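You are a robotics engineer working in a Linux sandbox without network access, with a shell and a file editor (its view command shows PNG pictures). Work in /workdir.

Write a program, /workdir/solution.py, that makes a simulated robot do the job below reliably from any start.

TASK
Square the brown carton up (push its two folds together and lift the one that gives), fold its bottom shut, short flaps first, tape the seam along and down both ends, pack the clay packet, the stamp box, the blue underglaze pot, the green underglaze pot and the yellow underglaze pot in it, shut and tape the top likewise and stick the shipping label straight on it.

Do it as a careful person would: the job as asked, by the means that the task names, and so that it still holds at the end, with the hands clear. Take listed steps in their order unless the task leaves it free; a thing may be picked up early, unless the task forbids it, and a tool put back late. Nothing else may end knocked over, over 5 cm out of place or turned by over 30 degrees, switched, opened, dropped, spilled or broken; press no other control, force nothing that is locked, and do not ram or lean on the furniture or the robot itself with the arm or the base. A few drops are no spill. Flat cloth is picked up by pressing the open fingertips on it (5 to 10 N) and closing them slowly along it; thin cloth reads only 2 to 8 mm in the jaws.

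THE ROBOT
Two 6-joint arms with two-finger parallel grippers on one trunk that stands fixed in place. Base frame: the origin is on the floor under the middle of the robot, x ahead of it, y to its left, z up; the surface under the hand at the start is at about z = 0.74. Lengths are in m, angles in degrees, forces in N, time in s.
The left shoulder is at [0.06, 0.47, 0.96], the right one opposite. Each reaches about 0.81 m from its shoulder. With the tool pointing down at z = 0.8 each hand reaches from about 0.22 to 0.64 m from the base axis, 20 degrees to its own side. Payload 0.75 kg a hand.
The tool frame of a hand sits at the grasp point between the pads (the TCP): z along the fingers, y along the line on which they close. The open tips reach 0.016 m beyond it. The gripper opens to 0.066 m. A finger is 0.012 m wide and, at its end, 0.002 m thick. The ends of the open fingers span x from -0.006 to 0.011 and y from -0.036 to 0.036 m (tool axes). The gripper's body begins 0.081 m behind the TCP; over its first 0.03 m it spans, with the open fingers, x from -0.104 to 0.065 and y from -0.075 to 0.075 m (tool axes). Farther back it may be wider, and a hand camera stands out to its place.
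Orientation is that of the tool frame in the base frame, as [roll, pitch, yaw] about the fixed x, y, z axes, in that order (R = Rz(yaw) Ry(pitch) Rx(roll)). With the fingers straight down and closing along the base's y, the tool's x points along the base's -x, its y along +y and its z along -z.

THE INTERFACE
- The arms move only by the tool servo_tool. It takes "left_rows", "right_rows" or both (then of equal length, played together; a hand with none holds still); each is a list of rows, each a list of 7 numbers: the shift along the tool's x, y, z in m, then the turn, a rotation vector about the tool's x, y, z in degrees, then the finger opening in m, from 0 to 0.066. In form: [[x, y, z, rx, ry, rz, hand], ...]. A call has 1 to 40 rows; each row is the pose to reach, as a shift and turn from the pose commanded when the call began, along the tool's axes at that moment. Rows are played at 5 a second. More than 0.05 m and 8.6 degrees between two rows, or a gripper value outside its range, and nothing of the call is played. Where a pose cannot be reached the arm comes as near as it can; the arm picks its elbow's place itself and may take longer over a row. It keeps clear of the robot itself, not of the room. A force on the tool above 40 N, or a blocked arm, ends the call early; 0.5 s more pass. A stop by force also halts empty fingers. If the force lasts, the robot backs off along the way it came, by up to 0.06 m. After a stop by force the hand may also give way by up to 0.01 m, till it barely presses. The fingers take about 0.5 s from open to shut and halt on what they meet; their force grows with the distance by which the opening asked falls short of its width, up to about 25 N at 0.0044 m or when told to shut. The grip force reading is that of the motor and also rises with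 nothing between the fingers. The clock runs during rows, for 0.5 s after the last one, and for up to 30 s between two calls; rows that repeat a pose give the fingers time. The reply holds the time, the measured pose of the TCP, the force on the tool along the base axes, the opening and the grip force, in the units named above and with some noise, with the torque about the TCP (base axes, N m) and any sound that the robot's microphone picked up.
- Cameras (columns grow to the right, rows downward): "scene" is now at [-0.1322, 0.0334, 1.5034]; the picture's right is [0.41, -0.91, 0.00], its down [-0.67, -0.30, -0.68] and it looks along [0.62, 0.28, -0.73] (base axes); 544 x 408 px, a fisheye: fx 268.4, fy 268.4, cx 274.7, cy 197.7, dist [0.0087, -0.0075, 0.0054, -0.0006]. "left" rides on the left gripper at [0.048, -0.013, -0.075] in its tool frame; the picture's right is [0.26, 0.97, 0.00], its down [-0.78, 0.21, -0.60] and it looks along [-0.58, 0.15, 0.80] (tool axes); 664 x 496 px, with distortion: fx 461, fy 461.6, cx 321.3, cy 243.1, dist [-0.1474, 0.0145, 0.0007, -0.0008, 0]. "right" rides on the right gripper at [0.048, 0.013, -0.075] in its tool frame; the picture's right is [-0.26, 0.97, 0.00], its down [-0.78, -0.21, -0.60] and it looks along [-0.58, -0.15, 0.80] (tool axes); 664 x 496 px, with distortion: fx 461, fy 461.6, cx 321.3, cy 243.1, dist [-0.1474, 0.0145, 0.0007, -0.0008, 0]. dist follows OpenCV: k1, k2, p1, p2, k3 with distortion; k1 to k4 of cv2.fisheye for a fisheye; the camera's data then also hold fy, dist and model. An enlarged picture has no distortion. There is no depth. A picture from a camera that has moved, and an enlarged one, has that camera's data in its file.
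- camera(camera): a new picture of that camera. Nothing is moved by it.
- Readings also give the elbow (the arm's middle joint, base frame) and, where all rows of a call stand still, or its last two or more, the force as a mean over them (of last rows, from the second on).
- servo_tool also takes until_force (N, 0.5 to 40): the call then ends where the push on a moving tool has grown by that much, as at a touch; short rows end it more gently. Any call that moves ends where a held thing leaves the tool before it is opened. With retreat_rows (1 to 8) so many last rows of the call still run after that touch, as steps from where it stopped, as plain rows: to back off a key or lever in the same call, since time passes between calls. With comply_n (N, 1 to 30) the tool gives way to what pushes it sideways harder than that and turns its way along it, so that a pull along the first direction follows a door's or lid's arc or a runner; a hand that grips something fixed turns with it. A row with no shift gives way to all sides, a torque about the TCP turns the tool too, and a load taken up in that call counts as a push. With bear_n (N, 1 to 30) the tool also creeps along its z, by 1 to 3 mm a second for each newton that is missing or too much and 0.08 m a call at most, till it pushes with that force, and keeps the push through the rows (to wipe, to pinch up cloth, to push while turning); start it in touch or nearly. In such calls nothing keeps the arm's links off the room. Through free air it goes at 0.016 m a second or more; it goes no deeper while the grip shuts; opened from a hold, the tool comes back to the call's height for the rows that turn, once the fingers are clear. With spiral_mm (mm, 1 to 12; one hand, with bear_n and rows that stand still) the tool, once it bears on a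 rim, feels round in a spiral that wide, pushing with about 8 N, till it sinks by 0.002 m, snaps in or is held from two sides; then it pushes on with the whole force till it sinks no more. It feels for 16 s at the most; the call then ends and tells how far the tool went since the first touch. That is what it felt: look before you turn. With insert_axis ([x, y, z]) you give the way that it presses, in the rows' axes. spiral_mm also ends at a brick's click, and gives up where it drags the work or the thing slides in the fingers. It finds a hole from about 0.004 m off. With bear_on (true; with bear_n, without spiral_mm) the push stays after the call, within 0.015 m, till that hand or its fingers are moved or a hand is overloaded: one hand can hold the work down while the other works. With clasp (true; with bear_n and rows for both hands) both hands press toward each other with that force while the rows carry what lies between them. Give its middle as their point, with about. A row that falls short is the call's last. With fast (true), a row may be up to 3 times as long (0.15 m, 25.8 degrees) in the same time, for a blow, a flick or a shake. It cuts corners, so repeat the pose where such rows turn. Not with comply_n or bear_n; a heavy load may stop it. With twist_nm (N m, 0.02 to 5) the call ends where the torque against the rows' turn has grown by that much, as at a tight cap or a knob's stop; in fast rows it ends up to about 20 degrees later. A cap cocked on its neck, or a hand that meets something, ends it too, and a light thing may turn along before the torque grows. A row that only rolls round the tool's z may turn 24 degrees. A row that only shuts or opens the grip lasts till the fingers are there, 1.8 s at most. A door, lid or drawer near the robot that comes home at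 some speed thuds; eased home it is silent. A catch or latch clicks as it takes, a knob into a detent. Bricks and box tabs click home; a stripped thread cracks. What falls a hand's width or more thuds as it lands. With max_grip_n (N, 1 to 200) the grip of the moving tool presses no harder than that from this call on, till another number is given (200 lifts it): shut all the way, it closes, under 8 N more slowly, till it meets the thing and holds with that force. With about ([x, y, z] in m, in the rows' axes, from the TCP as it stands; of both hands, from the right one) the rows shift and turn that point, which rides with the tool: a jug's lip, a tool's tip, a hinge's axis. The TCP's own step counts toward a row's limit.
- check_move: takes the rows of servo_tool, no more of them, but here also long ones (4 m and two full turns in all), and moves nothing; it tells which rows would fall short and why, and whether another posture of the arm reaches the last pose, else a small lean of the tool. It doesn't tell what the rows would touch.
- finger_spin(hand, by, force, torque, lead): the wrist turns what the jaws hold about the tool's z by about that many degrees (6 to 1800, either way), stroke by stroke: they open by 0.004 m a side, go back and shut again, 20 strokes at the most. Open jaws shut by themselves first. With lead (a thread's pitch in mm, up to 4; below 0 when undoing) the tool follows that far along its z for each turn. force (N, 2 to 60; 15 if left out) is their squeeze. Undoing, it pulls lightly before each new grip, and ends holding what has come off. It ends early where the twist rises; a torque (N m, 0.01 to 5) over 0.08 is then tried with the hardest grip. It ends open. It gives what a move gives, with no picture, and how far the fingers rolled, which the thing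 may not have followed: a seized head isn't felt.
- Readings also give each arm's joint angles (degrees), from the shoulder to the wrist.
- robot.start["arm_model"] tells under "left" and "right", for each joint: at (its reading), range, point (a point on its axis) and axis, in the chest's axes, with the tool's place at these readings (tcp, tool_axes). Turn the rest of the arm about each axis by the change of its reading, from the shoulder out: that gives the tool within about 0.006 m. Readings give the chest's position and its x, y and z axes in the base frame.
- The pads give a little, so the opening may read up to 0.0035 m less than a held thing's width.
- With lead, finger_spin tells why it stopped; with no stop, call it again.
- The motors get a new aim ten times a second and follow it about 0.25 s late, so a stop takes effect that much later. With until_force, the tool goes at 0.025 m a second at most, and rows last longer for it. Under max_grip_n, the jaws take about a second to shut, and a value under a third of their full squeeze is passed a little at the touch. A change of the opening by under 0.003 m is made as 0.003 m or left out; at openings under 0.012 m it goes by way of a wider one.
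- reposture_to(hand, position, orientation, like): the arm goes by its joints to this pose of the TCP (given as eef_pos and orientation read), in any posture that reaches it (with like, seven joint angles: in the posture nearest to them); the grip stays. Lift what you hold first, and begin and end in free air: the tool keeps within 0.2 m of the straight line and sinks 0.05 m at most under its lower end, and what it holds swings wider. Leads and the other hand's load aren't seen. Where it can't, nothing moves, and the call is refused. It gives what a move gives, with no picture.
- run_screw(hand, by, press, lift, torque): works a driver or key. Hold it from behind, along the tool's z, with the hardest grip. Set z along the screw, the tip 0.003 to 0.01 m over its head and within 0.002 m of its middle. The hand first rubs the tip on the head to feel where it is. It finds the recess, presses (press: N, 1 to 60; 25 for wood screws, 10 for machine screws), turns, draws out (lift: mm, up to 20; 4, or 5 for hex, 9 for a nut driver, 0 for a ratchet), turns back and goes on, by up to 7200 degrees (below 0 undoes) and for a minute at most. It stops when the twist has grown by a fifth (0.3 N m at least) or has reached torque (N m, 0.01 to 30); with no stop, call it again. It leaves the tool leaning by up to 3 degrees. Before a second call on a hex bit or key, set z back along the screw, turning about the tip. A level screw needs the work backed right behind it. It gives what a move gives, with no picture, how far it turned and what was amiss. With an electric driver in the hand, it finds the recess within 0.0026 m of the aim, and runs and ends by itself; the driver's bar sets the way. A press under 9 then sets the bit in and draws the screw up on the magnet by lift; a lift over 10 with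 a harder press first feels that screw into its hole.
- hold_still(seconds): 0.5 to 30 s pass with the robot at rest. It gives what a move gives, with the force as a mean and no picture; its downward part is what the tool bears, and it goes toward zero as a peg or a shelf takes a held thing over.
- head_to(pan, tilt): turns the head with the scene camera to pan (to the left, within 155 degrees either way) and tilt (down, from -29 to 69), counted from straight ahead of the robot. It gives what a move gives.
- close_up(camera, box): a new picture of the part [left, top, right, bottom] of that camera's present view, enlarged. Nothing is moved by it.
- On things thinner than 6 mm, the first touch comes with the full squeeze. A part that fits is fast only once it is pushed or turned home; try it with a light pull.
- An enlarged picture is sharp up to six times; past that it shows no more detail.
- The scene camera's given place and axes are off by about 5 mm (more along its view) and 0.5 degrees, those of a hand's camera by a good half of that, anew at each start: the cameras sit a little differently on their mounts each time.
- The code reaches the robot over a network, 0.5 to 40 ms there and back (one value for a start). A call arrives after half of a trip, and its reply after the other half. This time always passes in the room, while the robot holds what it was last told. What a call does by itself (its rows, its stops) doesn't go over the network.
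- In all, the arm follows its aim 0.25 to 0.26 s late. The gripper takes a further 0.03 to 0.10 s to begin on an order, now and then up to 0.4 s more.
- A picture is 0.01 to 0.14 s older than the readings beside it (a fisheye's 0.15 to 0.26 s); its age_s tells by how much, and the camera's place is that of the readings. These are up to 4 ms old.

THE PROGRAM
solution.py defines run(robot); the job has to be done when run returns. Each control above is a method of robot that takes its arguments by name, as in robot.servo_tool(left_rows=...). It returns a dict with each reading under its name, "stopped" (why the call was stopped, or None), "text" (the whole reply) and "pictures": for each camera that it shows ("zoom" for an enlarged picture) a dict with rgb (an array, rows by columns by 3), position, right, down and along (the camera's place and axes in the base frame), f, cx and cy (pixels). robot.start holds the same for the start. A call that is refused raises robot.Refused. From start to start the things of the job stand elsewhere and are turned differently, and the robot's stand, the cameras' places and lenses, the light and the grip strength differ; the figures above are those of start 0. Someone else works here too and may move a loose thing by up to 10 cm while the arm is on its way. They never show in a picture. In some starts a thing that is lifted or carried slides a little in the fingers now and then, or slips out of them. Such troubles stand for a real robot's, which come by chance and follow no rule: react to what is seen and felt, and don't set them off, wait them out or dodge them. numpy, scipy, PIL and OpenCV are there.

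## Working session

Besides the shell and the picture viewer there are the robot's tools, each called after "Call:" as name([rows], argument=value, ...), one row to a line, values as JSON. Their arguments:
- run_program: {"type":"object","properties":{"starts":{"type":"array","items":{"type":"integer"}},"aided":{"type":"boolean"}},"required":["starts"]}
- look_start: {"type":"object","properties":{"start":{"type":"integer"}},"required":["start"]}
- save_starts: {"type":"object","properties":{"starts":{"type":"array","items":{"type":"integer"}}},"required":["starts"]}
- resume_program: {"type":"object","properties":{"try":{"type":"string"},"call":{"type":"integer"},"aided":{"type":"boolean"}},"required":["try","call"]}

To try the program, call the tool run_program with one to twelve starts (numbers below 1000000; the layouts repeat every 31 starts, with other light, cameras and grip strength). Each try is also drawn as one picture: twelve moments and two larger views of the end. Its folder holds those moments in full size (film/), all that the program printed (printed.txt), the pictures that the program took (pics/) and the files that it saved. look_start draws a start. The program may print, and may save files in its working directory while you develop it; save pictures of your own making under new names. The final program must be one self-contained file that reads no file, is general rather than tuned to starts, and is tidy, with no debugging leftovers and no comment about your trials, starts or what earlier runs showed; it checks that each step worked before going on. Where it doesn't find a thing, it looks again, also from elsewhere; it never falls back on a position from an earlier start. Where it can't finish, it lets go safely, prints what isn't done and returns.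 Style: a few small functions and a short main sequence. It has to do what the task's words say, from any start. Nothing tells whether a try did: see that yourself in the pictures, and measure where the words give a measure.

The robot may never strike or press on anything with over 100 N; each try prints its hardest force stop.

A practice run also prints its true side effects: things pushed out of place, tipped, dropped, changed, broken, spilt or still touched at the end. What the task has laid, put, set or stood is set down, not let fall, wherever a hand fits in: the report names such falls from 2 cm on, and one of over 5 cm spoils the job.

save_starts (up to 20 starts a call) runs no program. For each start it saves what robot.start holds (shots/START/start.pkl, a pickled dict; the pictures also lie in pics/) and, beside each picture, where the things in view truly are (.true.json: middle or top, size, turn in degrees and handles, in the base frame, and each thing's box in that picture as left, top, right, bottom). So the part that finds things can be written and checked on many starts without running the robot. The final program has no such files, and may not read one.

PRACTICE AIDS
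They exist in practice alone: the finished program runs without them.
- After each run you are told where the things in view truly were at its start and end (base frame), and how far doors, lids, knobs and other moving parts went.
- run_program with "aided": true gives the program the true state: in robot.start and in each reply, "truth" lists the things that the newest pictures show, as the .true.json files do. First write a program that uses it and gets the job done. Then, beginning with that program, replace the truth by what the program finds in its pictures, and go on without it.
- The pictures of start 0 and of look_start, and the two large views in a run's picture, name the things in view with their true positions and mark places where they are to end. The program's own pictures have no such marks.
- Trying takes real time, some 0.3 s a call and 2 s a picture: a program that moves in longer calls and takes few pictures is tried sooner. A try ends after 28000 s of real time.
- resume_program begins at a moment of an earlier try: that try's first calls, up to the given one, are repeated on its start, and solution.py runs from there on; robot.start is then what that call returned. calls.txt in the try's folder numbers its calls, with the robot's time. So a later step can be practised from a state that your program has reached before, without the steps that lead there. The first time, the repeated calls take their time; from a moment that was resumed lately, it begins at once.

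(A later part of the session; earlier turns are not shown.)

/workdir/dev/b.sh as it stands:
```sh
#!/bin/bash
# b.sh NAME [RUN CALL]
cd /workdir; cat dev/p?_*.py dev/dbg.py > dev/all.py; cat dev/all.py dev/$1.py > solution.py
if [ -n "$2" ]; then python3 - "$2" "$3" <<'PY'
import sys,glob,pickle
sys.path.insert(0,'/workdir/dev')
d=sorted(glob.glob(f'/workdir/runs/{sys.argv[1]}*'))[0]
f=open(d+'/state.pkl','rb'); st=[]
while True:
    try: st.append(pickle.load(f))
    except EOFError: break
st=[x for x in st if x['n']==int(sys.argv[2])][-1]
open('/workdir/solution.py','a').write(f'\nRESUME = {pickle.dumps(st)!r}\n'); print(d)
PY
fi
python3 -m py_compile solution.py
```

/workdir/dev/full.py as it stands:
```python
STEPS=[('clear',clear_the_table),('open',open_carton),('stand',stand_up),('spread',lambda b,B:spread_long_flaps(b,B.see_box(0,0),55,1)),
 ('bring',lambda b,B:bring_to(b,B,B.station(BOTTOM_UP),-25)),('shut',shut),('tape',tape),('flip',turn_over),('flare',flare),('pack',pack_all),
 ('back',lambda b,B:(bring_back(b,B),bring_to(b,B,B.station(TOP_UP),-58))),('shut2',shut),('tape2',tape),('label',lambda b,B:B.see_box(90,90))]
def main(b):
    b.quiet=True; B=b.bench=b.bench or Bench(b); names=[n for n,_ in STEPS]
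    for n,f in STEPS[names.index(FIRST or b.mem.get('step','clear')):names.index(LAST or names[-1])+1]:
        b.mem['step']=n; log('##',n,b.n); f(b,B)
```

View /workdir/tmp/m.png

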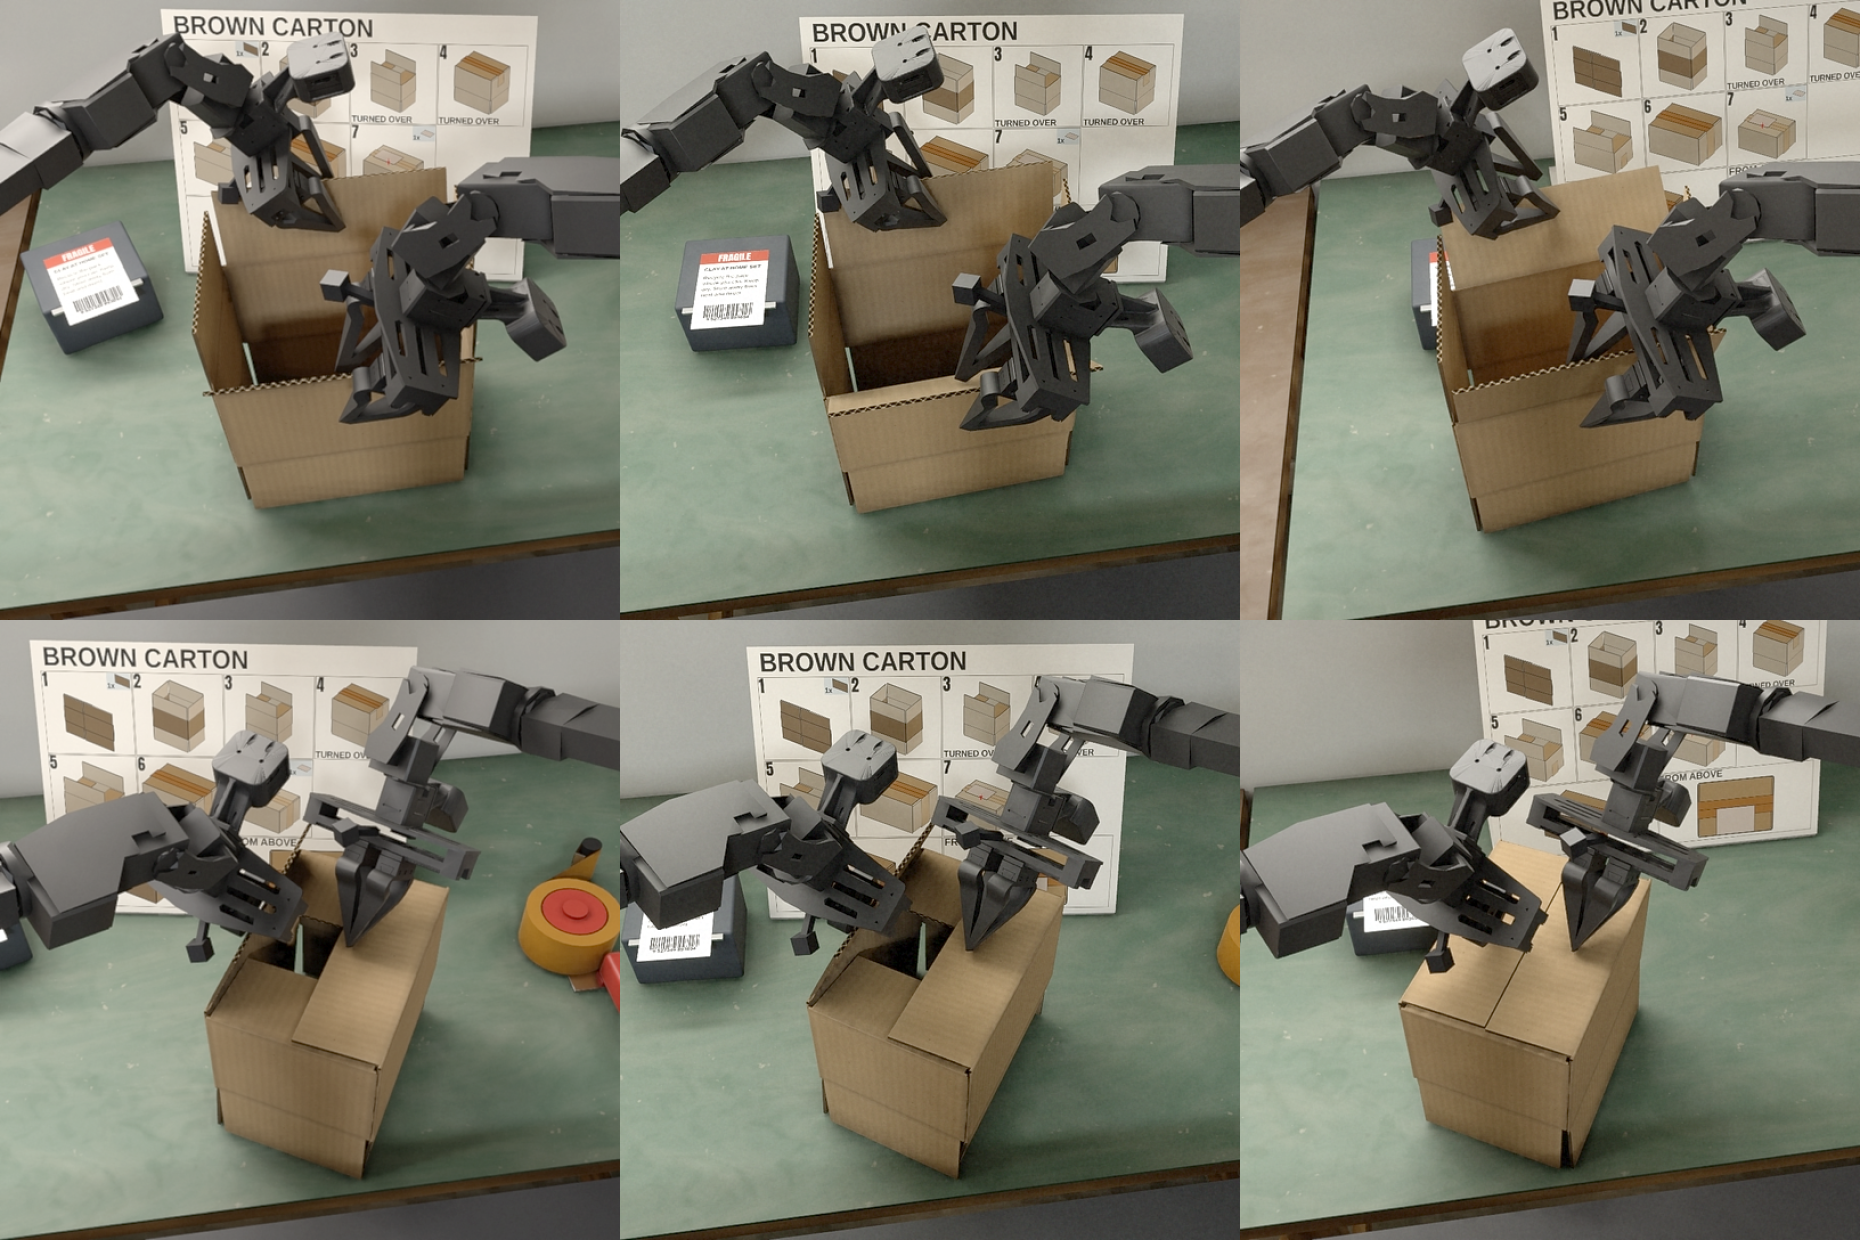

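```bash
cd /workdir; ls; ls dev; wc -l dev/p?_*.py dev/full.py dev/dbg.py; cat dev/p0_base.py
```

```text
__pycache__
dev
pics
runs
shots
solution.py
start0
tmp
all.py
b.sh
dbg.py
e1.py
e10.py
e11.py
e12.py
e13.py
e14.py
e15.py
e16.py
e17.py
e18.py
e19.py
e2.py
e3.py
e4.py
e5.py
e6.py
e7.py
e8.py
e9.py
f.sh
full.py
gunlib.py
k.sh
l.sh
lib.py
m.py
mock.py
mockx.py
old
p0_base.py
p1_sight.py
p2_flat.py
p2_moves.py
p3_flaps.py
p4_tape.py
p5_items.py
x10.py
x10_ok.py
  346 dev/p0_base.py
  416 dev/p1_sight.py
  158 dev/p2_flat.py
   92 dev/p2_moves.py
   98 dev/p3_flaps.py
  185 dev/p4_tape.py
  185 dev/p5_items.py
    7 dev/full.py
  126 dev/dbg.py
 1613 total
from collections import namedtuple
from functools import partial
from itertools import chain, product

import cv2
import numpy as np
from scipy.optimize import least_squares
from scipy.spatial.transform import Rotation

TABLE = 0.74
X, Y, Z = np.eye(3)
ZERO = np.zeros(3)


class Failure(Exception):
    """A step did not work."""


# ---------------------------------------------------------------- geometry

def vec(*values):
    return np.array(values, float)


def norm(v):
    return float(np.linalg.norm(v))


def unit(v):
    return np.asarray(v, float) / norm(v)


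def cos(degrees):
    return np.cos(np.radians(degrees))


def sin(degrees):
    return np.sin(np.radians(degrees))


def wrap(degrees, period=360):
    return (degrees + period / 2) % period - period / 2


def heading(degrees):
    return X * cos(degrees) + Y * sin(degrees)


def azimuth(v):
    return float(np.degrees(np.arctan2(v[1], v[0])))


def level(p, z=0.0):
    return vec(p[0], p[1], z)


def turned(rotvec):
    return Rotation.from_rotvec(rotvec, degrees=True).as_matrix()


def rot(axis, degrees):
    return turned(unit(axis) * degrees)


def rotvec(R):
    return Rotation.from_matrix(R).as_rotvec(degrees=True)


def frame(z, y=None, x=None):
    """Tool axes with the fingers along z, and y or x as near as can be to the one given."""
    z = unit(z)
    y = unit(np.cross(z, x) if y is None else y - np.dot(y, z) * z)
    return np.column_stack([np.cross(y, z), y, z])


def sloped(direction, degrees):
    """A level direction, tipped down."""
    return direction * cos(degrees) - Z * sin(degrees)


DOWN = frame(-Z, Y)


# ---------------------------------------------------------------- arms

UPPER_ARM, FOREARM, HAND, BEND = 0.3058, 0.3, 0.1997, 11.27
TIP, OPEN, REACH = 0.016, 0.066, 0.58
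JOINT_RANGE = np.array([[-172, 172], [-100, 68], [5, 175], [-172, 172], [-102, 124], [-172, 172]])
STIFFNESS = vec(75, 230, 160, 100, 170, 12)
FRICTION = vec(0.25, 0.5, 0.38, 0.14, 0.12, 0.38)
SAG = vec(0, 0.4, 0.1, 0, 0, 0)

# A waypoint: place, axes, opening, and the force that the hand is to exert. None keeps what was.
Way = namedtuple('Way', 'p R grip push', defaults=(None,) * 4)


class Arm:
    """The readings, the aim and the kinematics of one arm."""

    def __init__(self, side, reply):
        self.side, self.sign = side, 1 if side == 'left' else -1
        self.shoulder = vec(0.06, 0.47 * self.sign, 0.96)
        self.hold(0, ZERO, ZERO)
        self.read(reply)
        self.aim_here(min(self.width, OPEN))

    def read(self, reply):
        key = self.side + '_'
        if key + 'eef_pos' in reply:
            self.p = np.array(reply[key + 'eef_pos'])
            self.R = Rotation.from_euler('xyz', reply[key + 'orientation'], degrees=True).as_matrix()
            self.force = np.array(reply[key + 'contact_force'])
            self.width = reply[key + 'width']
            self.q = np.array(reply[key + 'joint angles'])[[0, 1, 3, 4, 5, 6]]

    def hold(self, weight, middle, lever):
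        """The weight in the hand, its middle and the point that pushes (tool axes)."""
        self.weight, self.middle, self.lever = weight, middle, lever

    def aim_here(self, grip):
        self.goal = Way(self.p, self.R, grip, ZERO)
        self.command = (self.p, self.R)
        self.goal_q, self.slack = self.q, np.zeros(6)

    def chain(self, q):
        """The tool's place and axes, the joints' axes and a point on each."""
        base = rot(Z, -self.sign * q[0])
        elbow = self.shoulder + base @ rot(Y, q[1] + BEND) @ Z * UPPER_ARM
        fore = base @ rot(Y, q[1] + q[2])
        wrist = elbow + fore @ Z * FOREARM
        roll = fore @ rot(Z, -self.sign * q[3])
        R = roll @ rot(Y, q[4]) @ rot(Z, -self.sign * q[5])
        axes = [-self.sign * Z, base @ Y, base @ Y, -self.sign * fore @ Z, roll @ Y, -self.sign * R @ Z]
        return wrist + R @ Z * HAND, R, np.array(axes), np.array([self.shoulder] * 2 + [elbow] + [wrist] * 3)

    def solve(self, p, R, near=None):
        """Joint angles for a pose (those nearest to near, else with the wrist bent down), or None."""
        w = p - R @ Z * HAND - self.shoulder
        d = norm(w)
        if not 0.1 < d < UPPER_ARM + FOREARM - 0.003:
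            return None
        lean = np.degrees(np.arctan2(norm(w[:2]), w[2]))
        upper = lean - np.degrees(np.arccos((UPPER_ARM ** 2 + d * d - FOREARM ** 2) / (2 * UPPER_ARM * d))) - BEND
        fore = lean + np.degrees(np.arccos((FOREARM ** 2 + d * d - UPPER_ARM ** 2) / (2 * FOREARM * d)))
        M = (rot(Z, azimuth(w)) @ rot(Y, fore)).T @ R
        found = []
        for s in (1, -1):
            q = vec(-self.sign * azimuth(w), upper, fore - upper, -self.sign * azimuth(s * M[:, 2]),
                    s * np.degrees(np.arccos(np.clip(M[2, 2], -1, 1))), -self.sign * azimuth(s * M[2] * (-1, 1, 1)))
            if np.all((q > JOINT_RANGE[:, 0]) & (q < JOINT_RANGE[:, 1])):
                found.append(q)
        if near is not None:
            found.sort(key=lambda q: norm(q - near))
        return found[0] if found else None

    def compensate(self, way):
        """The pose to command so that the soft joints come to rest at way and exert its push."""
        q = self.solve(way.p, way.R, self.goal_q)
        if q is None:
            return way.p, way.R
        self.slack = np.clip(self.slack + (q - self.goal_q) * 4, -FRICTION, FRICTION)
        self.goal_q = q
        _, _, axes, points = self.chain(q)
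        torque = sum(np.sum(axes * np.cross(way.p + way.R @ at - points, force), axis=1)
                     for at, force in ((self.lever, way.push), (self.middle, Z * self.weight)))
        return self.chain(q + self.slack - SAG + np.degrees(torque / STIFFNESS))[:2]

    def trim(self, gain=0.8):
        """Take what the free arm misses its goal by as an offset of the command."""
        p, R = self.command
        self.command = (p + gain * (self.p - self.goal.p), turned(gain * rotvec(self.R @ self.goal.R.T)) @ R)

    def tip(self):
        return self.p + self.R @ Z * TIP

    def reaches(self, way):
        """Whether the arm gets there at ease, with its wrist bent down."""
        if not 0.2 < norm(way.p - way.R @ Z * HAND - self.shoulder) < 0.594:
            return False
        q = self.solve(way.p, way.R)
        return q is not None and q[1] < 66.5 and 15 < q[4] < 118 and abs(q[5]) < 150

    def touch(self, point, R, grip=None, push=None):
        """The waypoint with the fingertips at point; the hand leans from R as far as its reach needs."""
        axis = np.cross(R @ Z, point - self.shoulder)
        for lean in range(45):
            leant = rot(axis, lean) @ R
            wrist = point - leant @ Z * (HAND + TIP) - self.shoulder
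            if norm(wrist) < REACH + min(0, 0.15 * (wrist[2] + 0.03)):
                break
        return Way(point - leant @ Z * TIP, leant, grip, push)


def between(a, b, t):
    return Way(a.p + (b.p - a.p) * t, turned(rotvec(b.R @ a.R.T) * t) @ a.R, b.grip, a.push + (b.push - a.push) * t)


def at_tip(point, R, grip=None, push=None, across=0.0):
    """The waypoint that puts the fingertips (or the point across from their middle) at point."""
    return Way(point - R @ vec(0, across, TIP), R, grip, push)


class Robot:
    """Both arms and the cameras."""

    def __init__(self, api):
        self.api = api
        self.left, self.right = Arm('left', api.start), Arm('right', api.start)
        self.arms = (self.left, self.right)
        self.scene, self.correction, self.heard = None, None, []

    def call(self, name, **arguments):
        reply = getattr(self.api, name)(**arguments)
        for arm in self.arms:
            arm.read(reply)
        self.heard += [sound for line in reply['text'].splitlines() if line.startswith('heard:') for sound in line[6:].replace(',', ' ').split()]
        return reply

    def move(self, paths, speed=0.08, turn=30, **options):
        """Play {arm: waypoints} together, waypoint by waypoint. False if the arms were stopped."""
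        paths = {arm: [path] if isinstance(path, Way) else list(path) for arm, path in paths.items()}
        steps, last = [], {arm: arm.goal for arm in paths}
        for i in range(max(map(len, paths.values()))):
            ends = {arm: Way(*(old if new is None else new for new, old in zip(path[min(i, len(path) - 1)], last[arm])))
                    for arm, path in paths.items()}
            seconds = max(max(norm(ends[a].p - last[a].p) / speed, norm(rotvec(ends[a].R @ last[a].R.T)) / turn,
                              norm(ends[a].push - last[a].push) / 15) for a in paths)
            count = max(1, int(np.ceil(seconds * 5 - 1e-6)))
            steps += [{a: between(last[a], ends[a], (k + 1) / count) for a in paths} for k in range(count)]
            last = ends
        while steps:
            part, steps = steps[:34], steps[34:]
            stopped = self.play(part, options)
            if stopped and ('held thing' not in stopped or any(arm.weight for arm in paths)):
                return False
            if stopped:
                steps = part[np.argmin([sum(norm(step[arm].p - arm.p) for arm in paths) for step in part]) + 1:] + steps
        return True

    def play(self, steps, options):
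        tracks = {arm: [(*arm.compensate(step[arm]), step[arm].grip) for step in steps] for arm in steps[0]}
        gap = max(max(norm(t[0][0] - a.command[0]) / 0.045, norm(rotvec(t[0][1] @ a.command[1].T)) / 8)
                  for a, t in tracks.items())
        rows = {}
        for arm, track in tracks.items():
            p0, R0 = arm.command
            first = [(*between(Way(p0, R0, 0, ZERO), Way(*track[0][:2], 0, ZERO), k / np.ceil(gap))[:2], track[0][2])
                     for k in range(1, int(np.ceil(gap)))]
            rows[arm.side + '_rows'] = [[*map(float, R0.T @ (p - p0)), *map(float, rotvec(R0.T @ R)), float(grip)]
                                        for p, R, grip in first + track]
        reply = self.call('servo_tool', **rows, **options)
        for arm, track in tracks.items():
            arm.goal, arm.command = steps[-1][arm], track[-1][:2]
            if reply['stopped']:
                arm.aim_here(arm.goal.grip)
        return reply['stopped']

    def fly(self, paths, speed=0.17, turn=36):
        """A move through free air."""
        if not self.move(paths, speed, turn):
            raise Failure('an arm met something on its way')
        for arm in paths:
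            arm.trim()

    def swing(self, goals, speed=0.17):
        """Go to {arm: waypoint} by the joints."""
        ends = {arm: arm.solve(way.p, way.R) for arm, way in goals.items()}
        if any(q is None for q in ends.values()):
            raise Failure('a pose is out of reach')
        poses = {arm: [arm.chain(arm.goal_q + (q - arm.goal_q) * t)[:2] for t in np.linspace(0, 1, 201)]
                 for arm, q in ends.items()}
        pace = np.max([[max(norm(b[0] - a[0]) / speed, norm(rotvec(b[1] @ a[1].T)) / 36) for a, b in zip(ps, ps[1:])]
                       for ps in poses.values()], axis=0).cumsum()
        marks = np.searchsorted(pace, np.linspace(0, pace[-1], int(pace[-1] * 5.5) + 2)[1:] - 1e-9) + 1
        self.fly({arm: [Way(*ps[k], goals[arm].grip, goals[arm].push) for k in marks] for arm, ps in poses.items()},
                 speed * 1.1, 39)

    def look(self, pan=-8, tilt=52):
        """Turn the head, and check its camera on the base plate."""
        self.call('head_to', pan=pan, tilt=tilt)
        picture = self.call('camera', camera='scene')['pictures']['scene']
        self.correction = calibration(picture)
        self.scene = corrected(picture, *self.correction)

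    def picture(self, arm):
        return corrected(self.call('camera', camera=arm.side)['pictures'][arm.side], gains=self.correction[2])

    def zoom(self, point, radius):
        """An enlarged picture from the head's camera of what lies within radius of point."""
        u, v = project(self.scene, point)[0]
        half = radius / norm(point - self.scene['position']) * self.scene['f']
        height, width = self.scene['rgb'].shape[:2]
        box = [max(0, u - half), max(0, v - half), min(width - 1, u + half), min(height - 1, v + half)]
        return corrected(self.call('close_up', camera='scene', box=[int(b) for b in box])['pictures']['zoom'], *self.correction)

    def rest(self, *arms):
        """Take these arms up and out of the way."""
        goals = {arm: Way(vec(0.3, 0.47 * arm.sign, 1.08), DOWN, OPEN, ZERO) for arm in arms}
        if all(norm(arm.goal.p - way.p) < 0.001 for arm, way in goals.items()):
            return
        low = [arm for arm in arms if arm.goal.p[2] < 1.0]
        if low:
            self.fly({arm: arm.touch(level(arm.tip(), min(1.02, arm.p[2] + 0.12)), arm.goal.R, None, ZERO) for arm in low})
        self.swing(goals)

    def find(self, name, finder, point, radius, free=()):
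        """What finder makes of a picture round point; failing that, with the free arms away and the head turned."""
        for attempt in range(3):
            if attempt:
                if free:
                    self.rest(*free)
                self.look(-8 + 12 * (-1) ** attempt, 52 + 2 * attempt)
            found = finder(self.zoom(point, radius + 0.05 * attempt))
            if found:
                return found
        raise Failure(f'the {name} is not to be seen')


# ---------------------------------------------------------------- cameras

def lens(picture):
    matrix = np.array([[picture['f'], 0, picture['cx']], [0, picture.get('fy', picture['f']), picture['cy']], [0, 0, 1]])
    axes = np.array([picture['right'], picture['down'], picture['along']], float)
    return matrix, np.array(picture.get('dist', np.zeros(5)), float), axes


def project(picture, points):
    matrix, dist, axes = lens(picture)
    q = (np.reshape(points, (-1, 3)) - picture['position']) @ axes.T
    flat = q[:, :2] / np.maximum(q[:, 2:], 1e-3)
    if picture.get('model') == 'fisheye':
        return cv2.fisheye.distortPoints(flat[:, None], matrix, dist)[:, 0]
    r2 = np.minimum(np.sum(flat ** 2, axis=1, keepdims=True), 2)
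    return flat * (1 + dist[0] * r2 + dist[1] * r2 ** 2) * matrix.diagonal()[:2] + matrix[:2, 2]


def rays(picture, pixels):
    matrix, dist, axes = lens(picture)
    undistort = cv2.fisheye.undistortPoints if picture.get('model') == 'fisheye' else cv2.undistortPoints
    flat = undistort(np.array(pixels, float).reshape(-1, 1, 2), matrix, dist)[:, 0]
    return flat @ axes[:2] + axes[2]


def on_level(picture, pixels, z):
    d = rays(picture, pixels)
    return picture['position'] + d * ((z - picture['position'][2]) / d[:, 2:])
```

```bash
cd /workdir; cat dev/p3_flaps.py dev/full.py dev/f.sh dev/l.sh
```

```text
# ---------------------------------------------------------------- the flaps

def hook(arm, hinge, way, angle, radius, R, opening, force, gap):
    """The jaws astride a flap that is bent toward way by angle, the hind fingertip gap behind its middle."""
    behind = Z * sin(angle) - way * cos(angle)
    ahead = R[:, 1] * np.sign(R[:, 1] @ way)
    tip = hinge + (Z * cos(angle) + way * sin(angle)) * radius + behind * gap
    return arm.touch(tip + ahead * opening / 2, R, opening, -behind * force)


def on_short_flaps(bot, box, angle, radius, slope, opening, force=0, gap=0.004):
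    hinge = box.top - Z * 0.004 + box.s * 0.008
    return {arm: hook(arm, hinge + box.t * arm.sign * LENGTH / 2, -box.t * arm.sign, angle, radius,
                      rot(box.t, -6) @ frame(sloped(-box.t * arm.sign, slope), x=-box.s), opening, force, gap)
            for arm in bot.arms}


def on_long_flaps(bot, box, side, angle, radius, slope, opening, force=0, gap=0.004):
    return {arm: hook(arm, box.top + box.s * arm.sign * WIDTH / 2 + box.t * arm.sign * (0.012 if side < 0 else -0.004), box.s * arm.sign * side, angle, radius,
                      frame(sloped(-box.t * arm.sign, slope), x=box.t), opening, force, gap)
            for arm in bot.arms}


def spread_long_flaps(bot, box, angle, seconds):
    """Bend both long flaps outward; they stay at about half that angle."""
    bot.swing(on_long_flaps(bot, box, 1, 0, 0.125, 60, 0.06, gap=0.028))
    bot.fly(on_long_flaps(bot, box, 1, 0, 0.052, 60, 0.06, gap=0.028))
    bot.move(together([on_long_flaps(bot, box, 1, a, 0.052, 60, 0.046, 2, 0) for a in np.linspace(0, angle, 5)]), 0.06)
    bot.call('hold_still', seconds=seconds)
    bot.angles(); log('  ', *bot.arms); bot.zoom(box.top, .25)
    bot.fly(together([on_long_flaps(bot, box, 1, angle * share, radius, 60, 0.05, gap=0.018)
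                      for share, radius in ((0.75, 0.052), (0.5, 0.052), (0.3, 0.125))]), 0.1)


def fold_short_flaps(bot, box):
    """Fold both short flaps far into the carton and hold them till they spring back no farther than level."""
    bot.swing(on_short_flaps(bot, box, 0, 0.125, 75, 0.06, gap=0.032))
    bot.fly(on_short_flaps(bot, box, 0, 0.052, 75, 0.06, gap=0.032))
    bot.move(together([on_short_flaps(bot, box, *pose) for pose in
                       ((0, 0.054, 72, 0.046, 0, 0.018), (0, 0.054, 70, 0.046, 1), (30, 0.054, 64, 0.046, 2), (55, 0.054, 60, 0.046, 2),
                        (75, 0.052, 60, 0.044, 2), (92, 0.046, 64, 0.02, 3), (120, 0.04, 76, 0.014, 3), (145, 0.038, 86, 0.014, 4), (170, 0.038, 94, 0.014, 6))]), 0.06)
    bot.call('hold_still', seconds=8)
    bot.angles(); bot.zoom(box.top, .25)
    bot.move(together([on_short_flaps(bot, box, angle, radius, slope, 0.014, 0, 0.012) for angle, radius, slope in
                       ((140, 0.038, 86), (105, 0.035, 76), (40, 0.06, 72), (10, 0.125, 72))]))


def fold_long_flaps(bot, box):
    """Get under both long flaps from outside and fold them shut."""
    outside = on_long_flaps(bot, box, -1, -80, 0.104, 60, 0, gap=0)
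    bot.swing({arm: way._replace(p=level(way.p, box.top[2] + 0.125)) for arm, way in outside.items()})
    bot.fly(outside, 0.1)
    bot.move(together([on_long_flaps(bot, box, -1, angle, radius, slope, 0, force) for angle, radius, slope, force in
                       ((-75, 0.06, 60, 0), (-35, 0.056, 60, 0), (0, 0.054, 60, 1), (30, 0.052, 60, 3), (60, 0.05, 58, 4), (92, 0.05, 56, 8))]), 0.06)
    bot.call('hold_still', seconds=8)
    bot.angles(); bot.zoom(box.top, .25)


def hold_long_flaps(bot, box):
    """The left hand slides along its flap and spreads its fingers over the seam, to hold both flaps down."""
    left, right = bot.arms
    R = frame(sloped(-box.t, 56), x=box.t)
    spot = level(box.top + box.t * 0.08, left.tip()[2])
    bot.move({left: [Way(push=-Z * 3)] + [at_tip(spot + box.s * (0.024 - opening / 2), R, opening) for opening in (0, 0.016, 0.032, 0.048)]}, 0.04)
    bot.move({left: Way(push=-Z * 11)})
    bot.fly({right: [Way(push=ZERO), Way(right.goal.p + Z * 0.02), Way(right.goal.p - Y * 0.1 - X * 0.04 + Z * 0.08)]})


def flare(bot, bench):
    """Take the open carton to where the left hand reaches into it, and bend its flaps out of the way."""
    box, goal = bench.see_box(0, 0), bench.packing_place()
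    pinch_short_flaps(bot, bot.arms, box, 0)
    carry(bot, box, goal, 0)
    bend_short_flaps(bot, goal, 0, 85)
    bot.call('hold_still', seconds=5)
    bend_short_flaps(bot, goal, 85, 50)
    let_go_of_short_flaps(bot, bot.arms, goal, 50)
    bench.box = goal
    spread_long_flaps(bot, bench.see_box(0, -50), 104, 5)


def bring_back(bot, bench):
    """Raise the short flaps again and take the full carton to the station."""
    box, goal = bench.see_box(-58, -50), bench.station(TOP_UP)
    pinch_short_flaps(bot, bot.arms, box, 50)
    bend_short_flaps(bot, box, 50, 0)
    carry(bot, box, goal, 0, 2)
    let_go_of_short_flaps(bot, bot.arms, goal, 0)
    bench.box = goal


def shut(bot, bench):
    """Fold the short flaps, then the long ones, which the left hand goes on holding."""
    fold_short_flaps(bot, bench.box)
    fold_long_flaps(bot, bench.see_box(bench.box.flaps[::2].mean(), 92))
    hold_long_flaps(bot, bench.see_box(90, 90, free=()))
STEPS=[('clear',clear_the_table),('open',open_carton),('stand',stand_up),('spread',lambda b,B:spread_long_flaps(b,B.see_box(0,0),55,1)),
 ('bring',lambda b,B:bring_to(b,B,B.station(BOTTOM_UP),-25)),('shut',shut),('tape',tape),('flip',turn_over),('flare',flare),('pack',pack_all),
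 ('back',lambda b,B:(bring_back(b,B),bring_to(b,B,B.station(TOP_UP),-58))),('shut2',shut),('tape2',tape),('label',lambda b,B:B.see_box(90,90))]
def main(b):
    b.quiet=True; B=b.bench=b.bench or Bench(b); names=[n for n,_ in STEPS]
    for n,f in STEPS[names.index(FIRST or b.mem.get('step','clear')):names.index(LAST or names[-1])+1]:
        b.mem['step']=n; log('##',n,b.n); f(b,B)
#!/bin/bash
# f.sh [LAST] [RUNDIR CALL [FIRST]] : build the full sequence
cd /workdir; dev/b.sh full $2 $3; printf "\nFIRST='%s'; LAST='%s'\n" "$4" "${1/-/}" >> solution.py
#!/bin/bash
# l.sh RUN [start ...] : logs from the line matching $F on
r=$1; shift; for d in /workdir/runs/$r*; do s=${d##*start}; if [ $# = 0 ] || [[ " $* " == *" $s "* ]]; then echo "== ${d##*/}"; cat $d/log.txt | sed -n "/${F:-.}/,\$p" | grep -v "${V:-^   seen\|^   grip\|^   down}" | sed 's/ [a-z][bt]=-\?0\b//g; s/(the readings.*//; s/; the commanded pose.*//; s/np.float64//g' | if [ -n "$Q" ]; then cat; else sed 's/ q[-0-9,]*//g'; fi | cut -c1-${W:-200} | head -${N:-200}; tail -5 $d/printed.txt; fi; done
```

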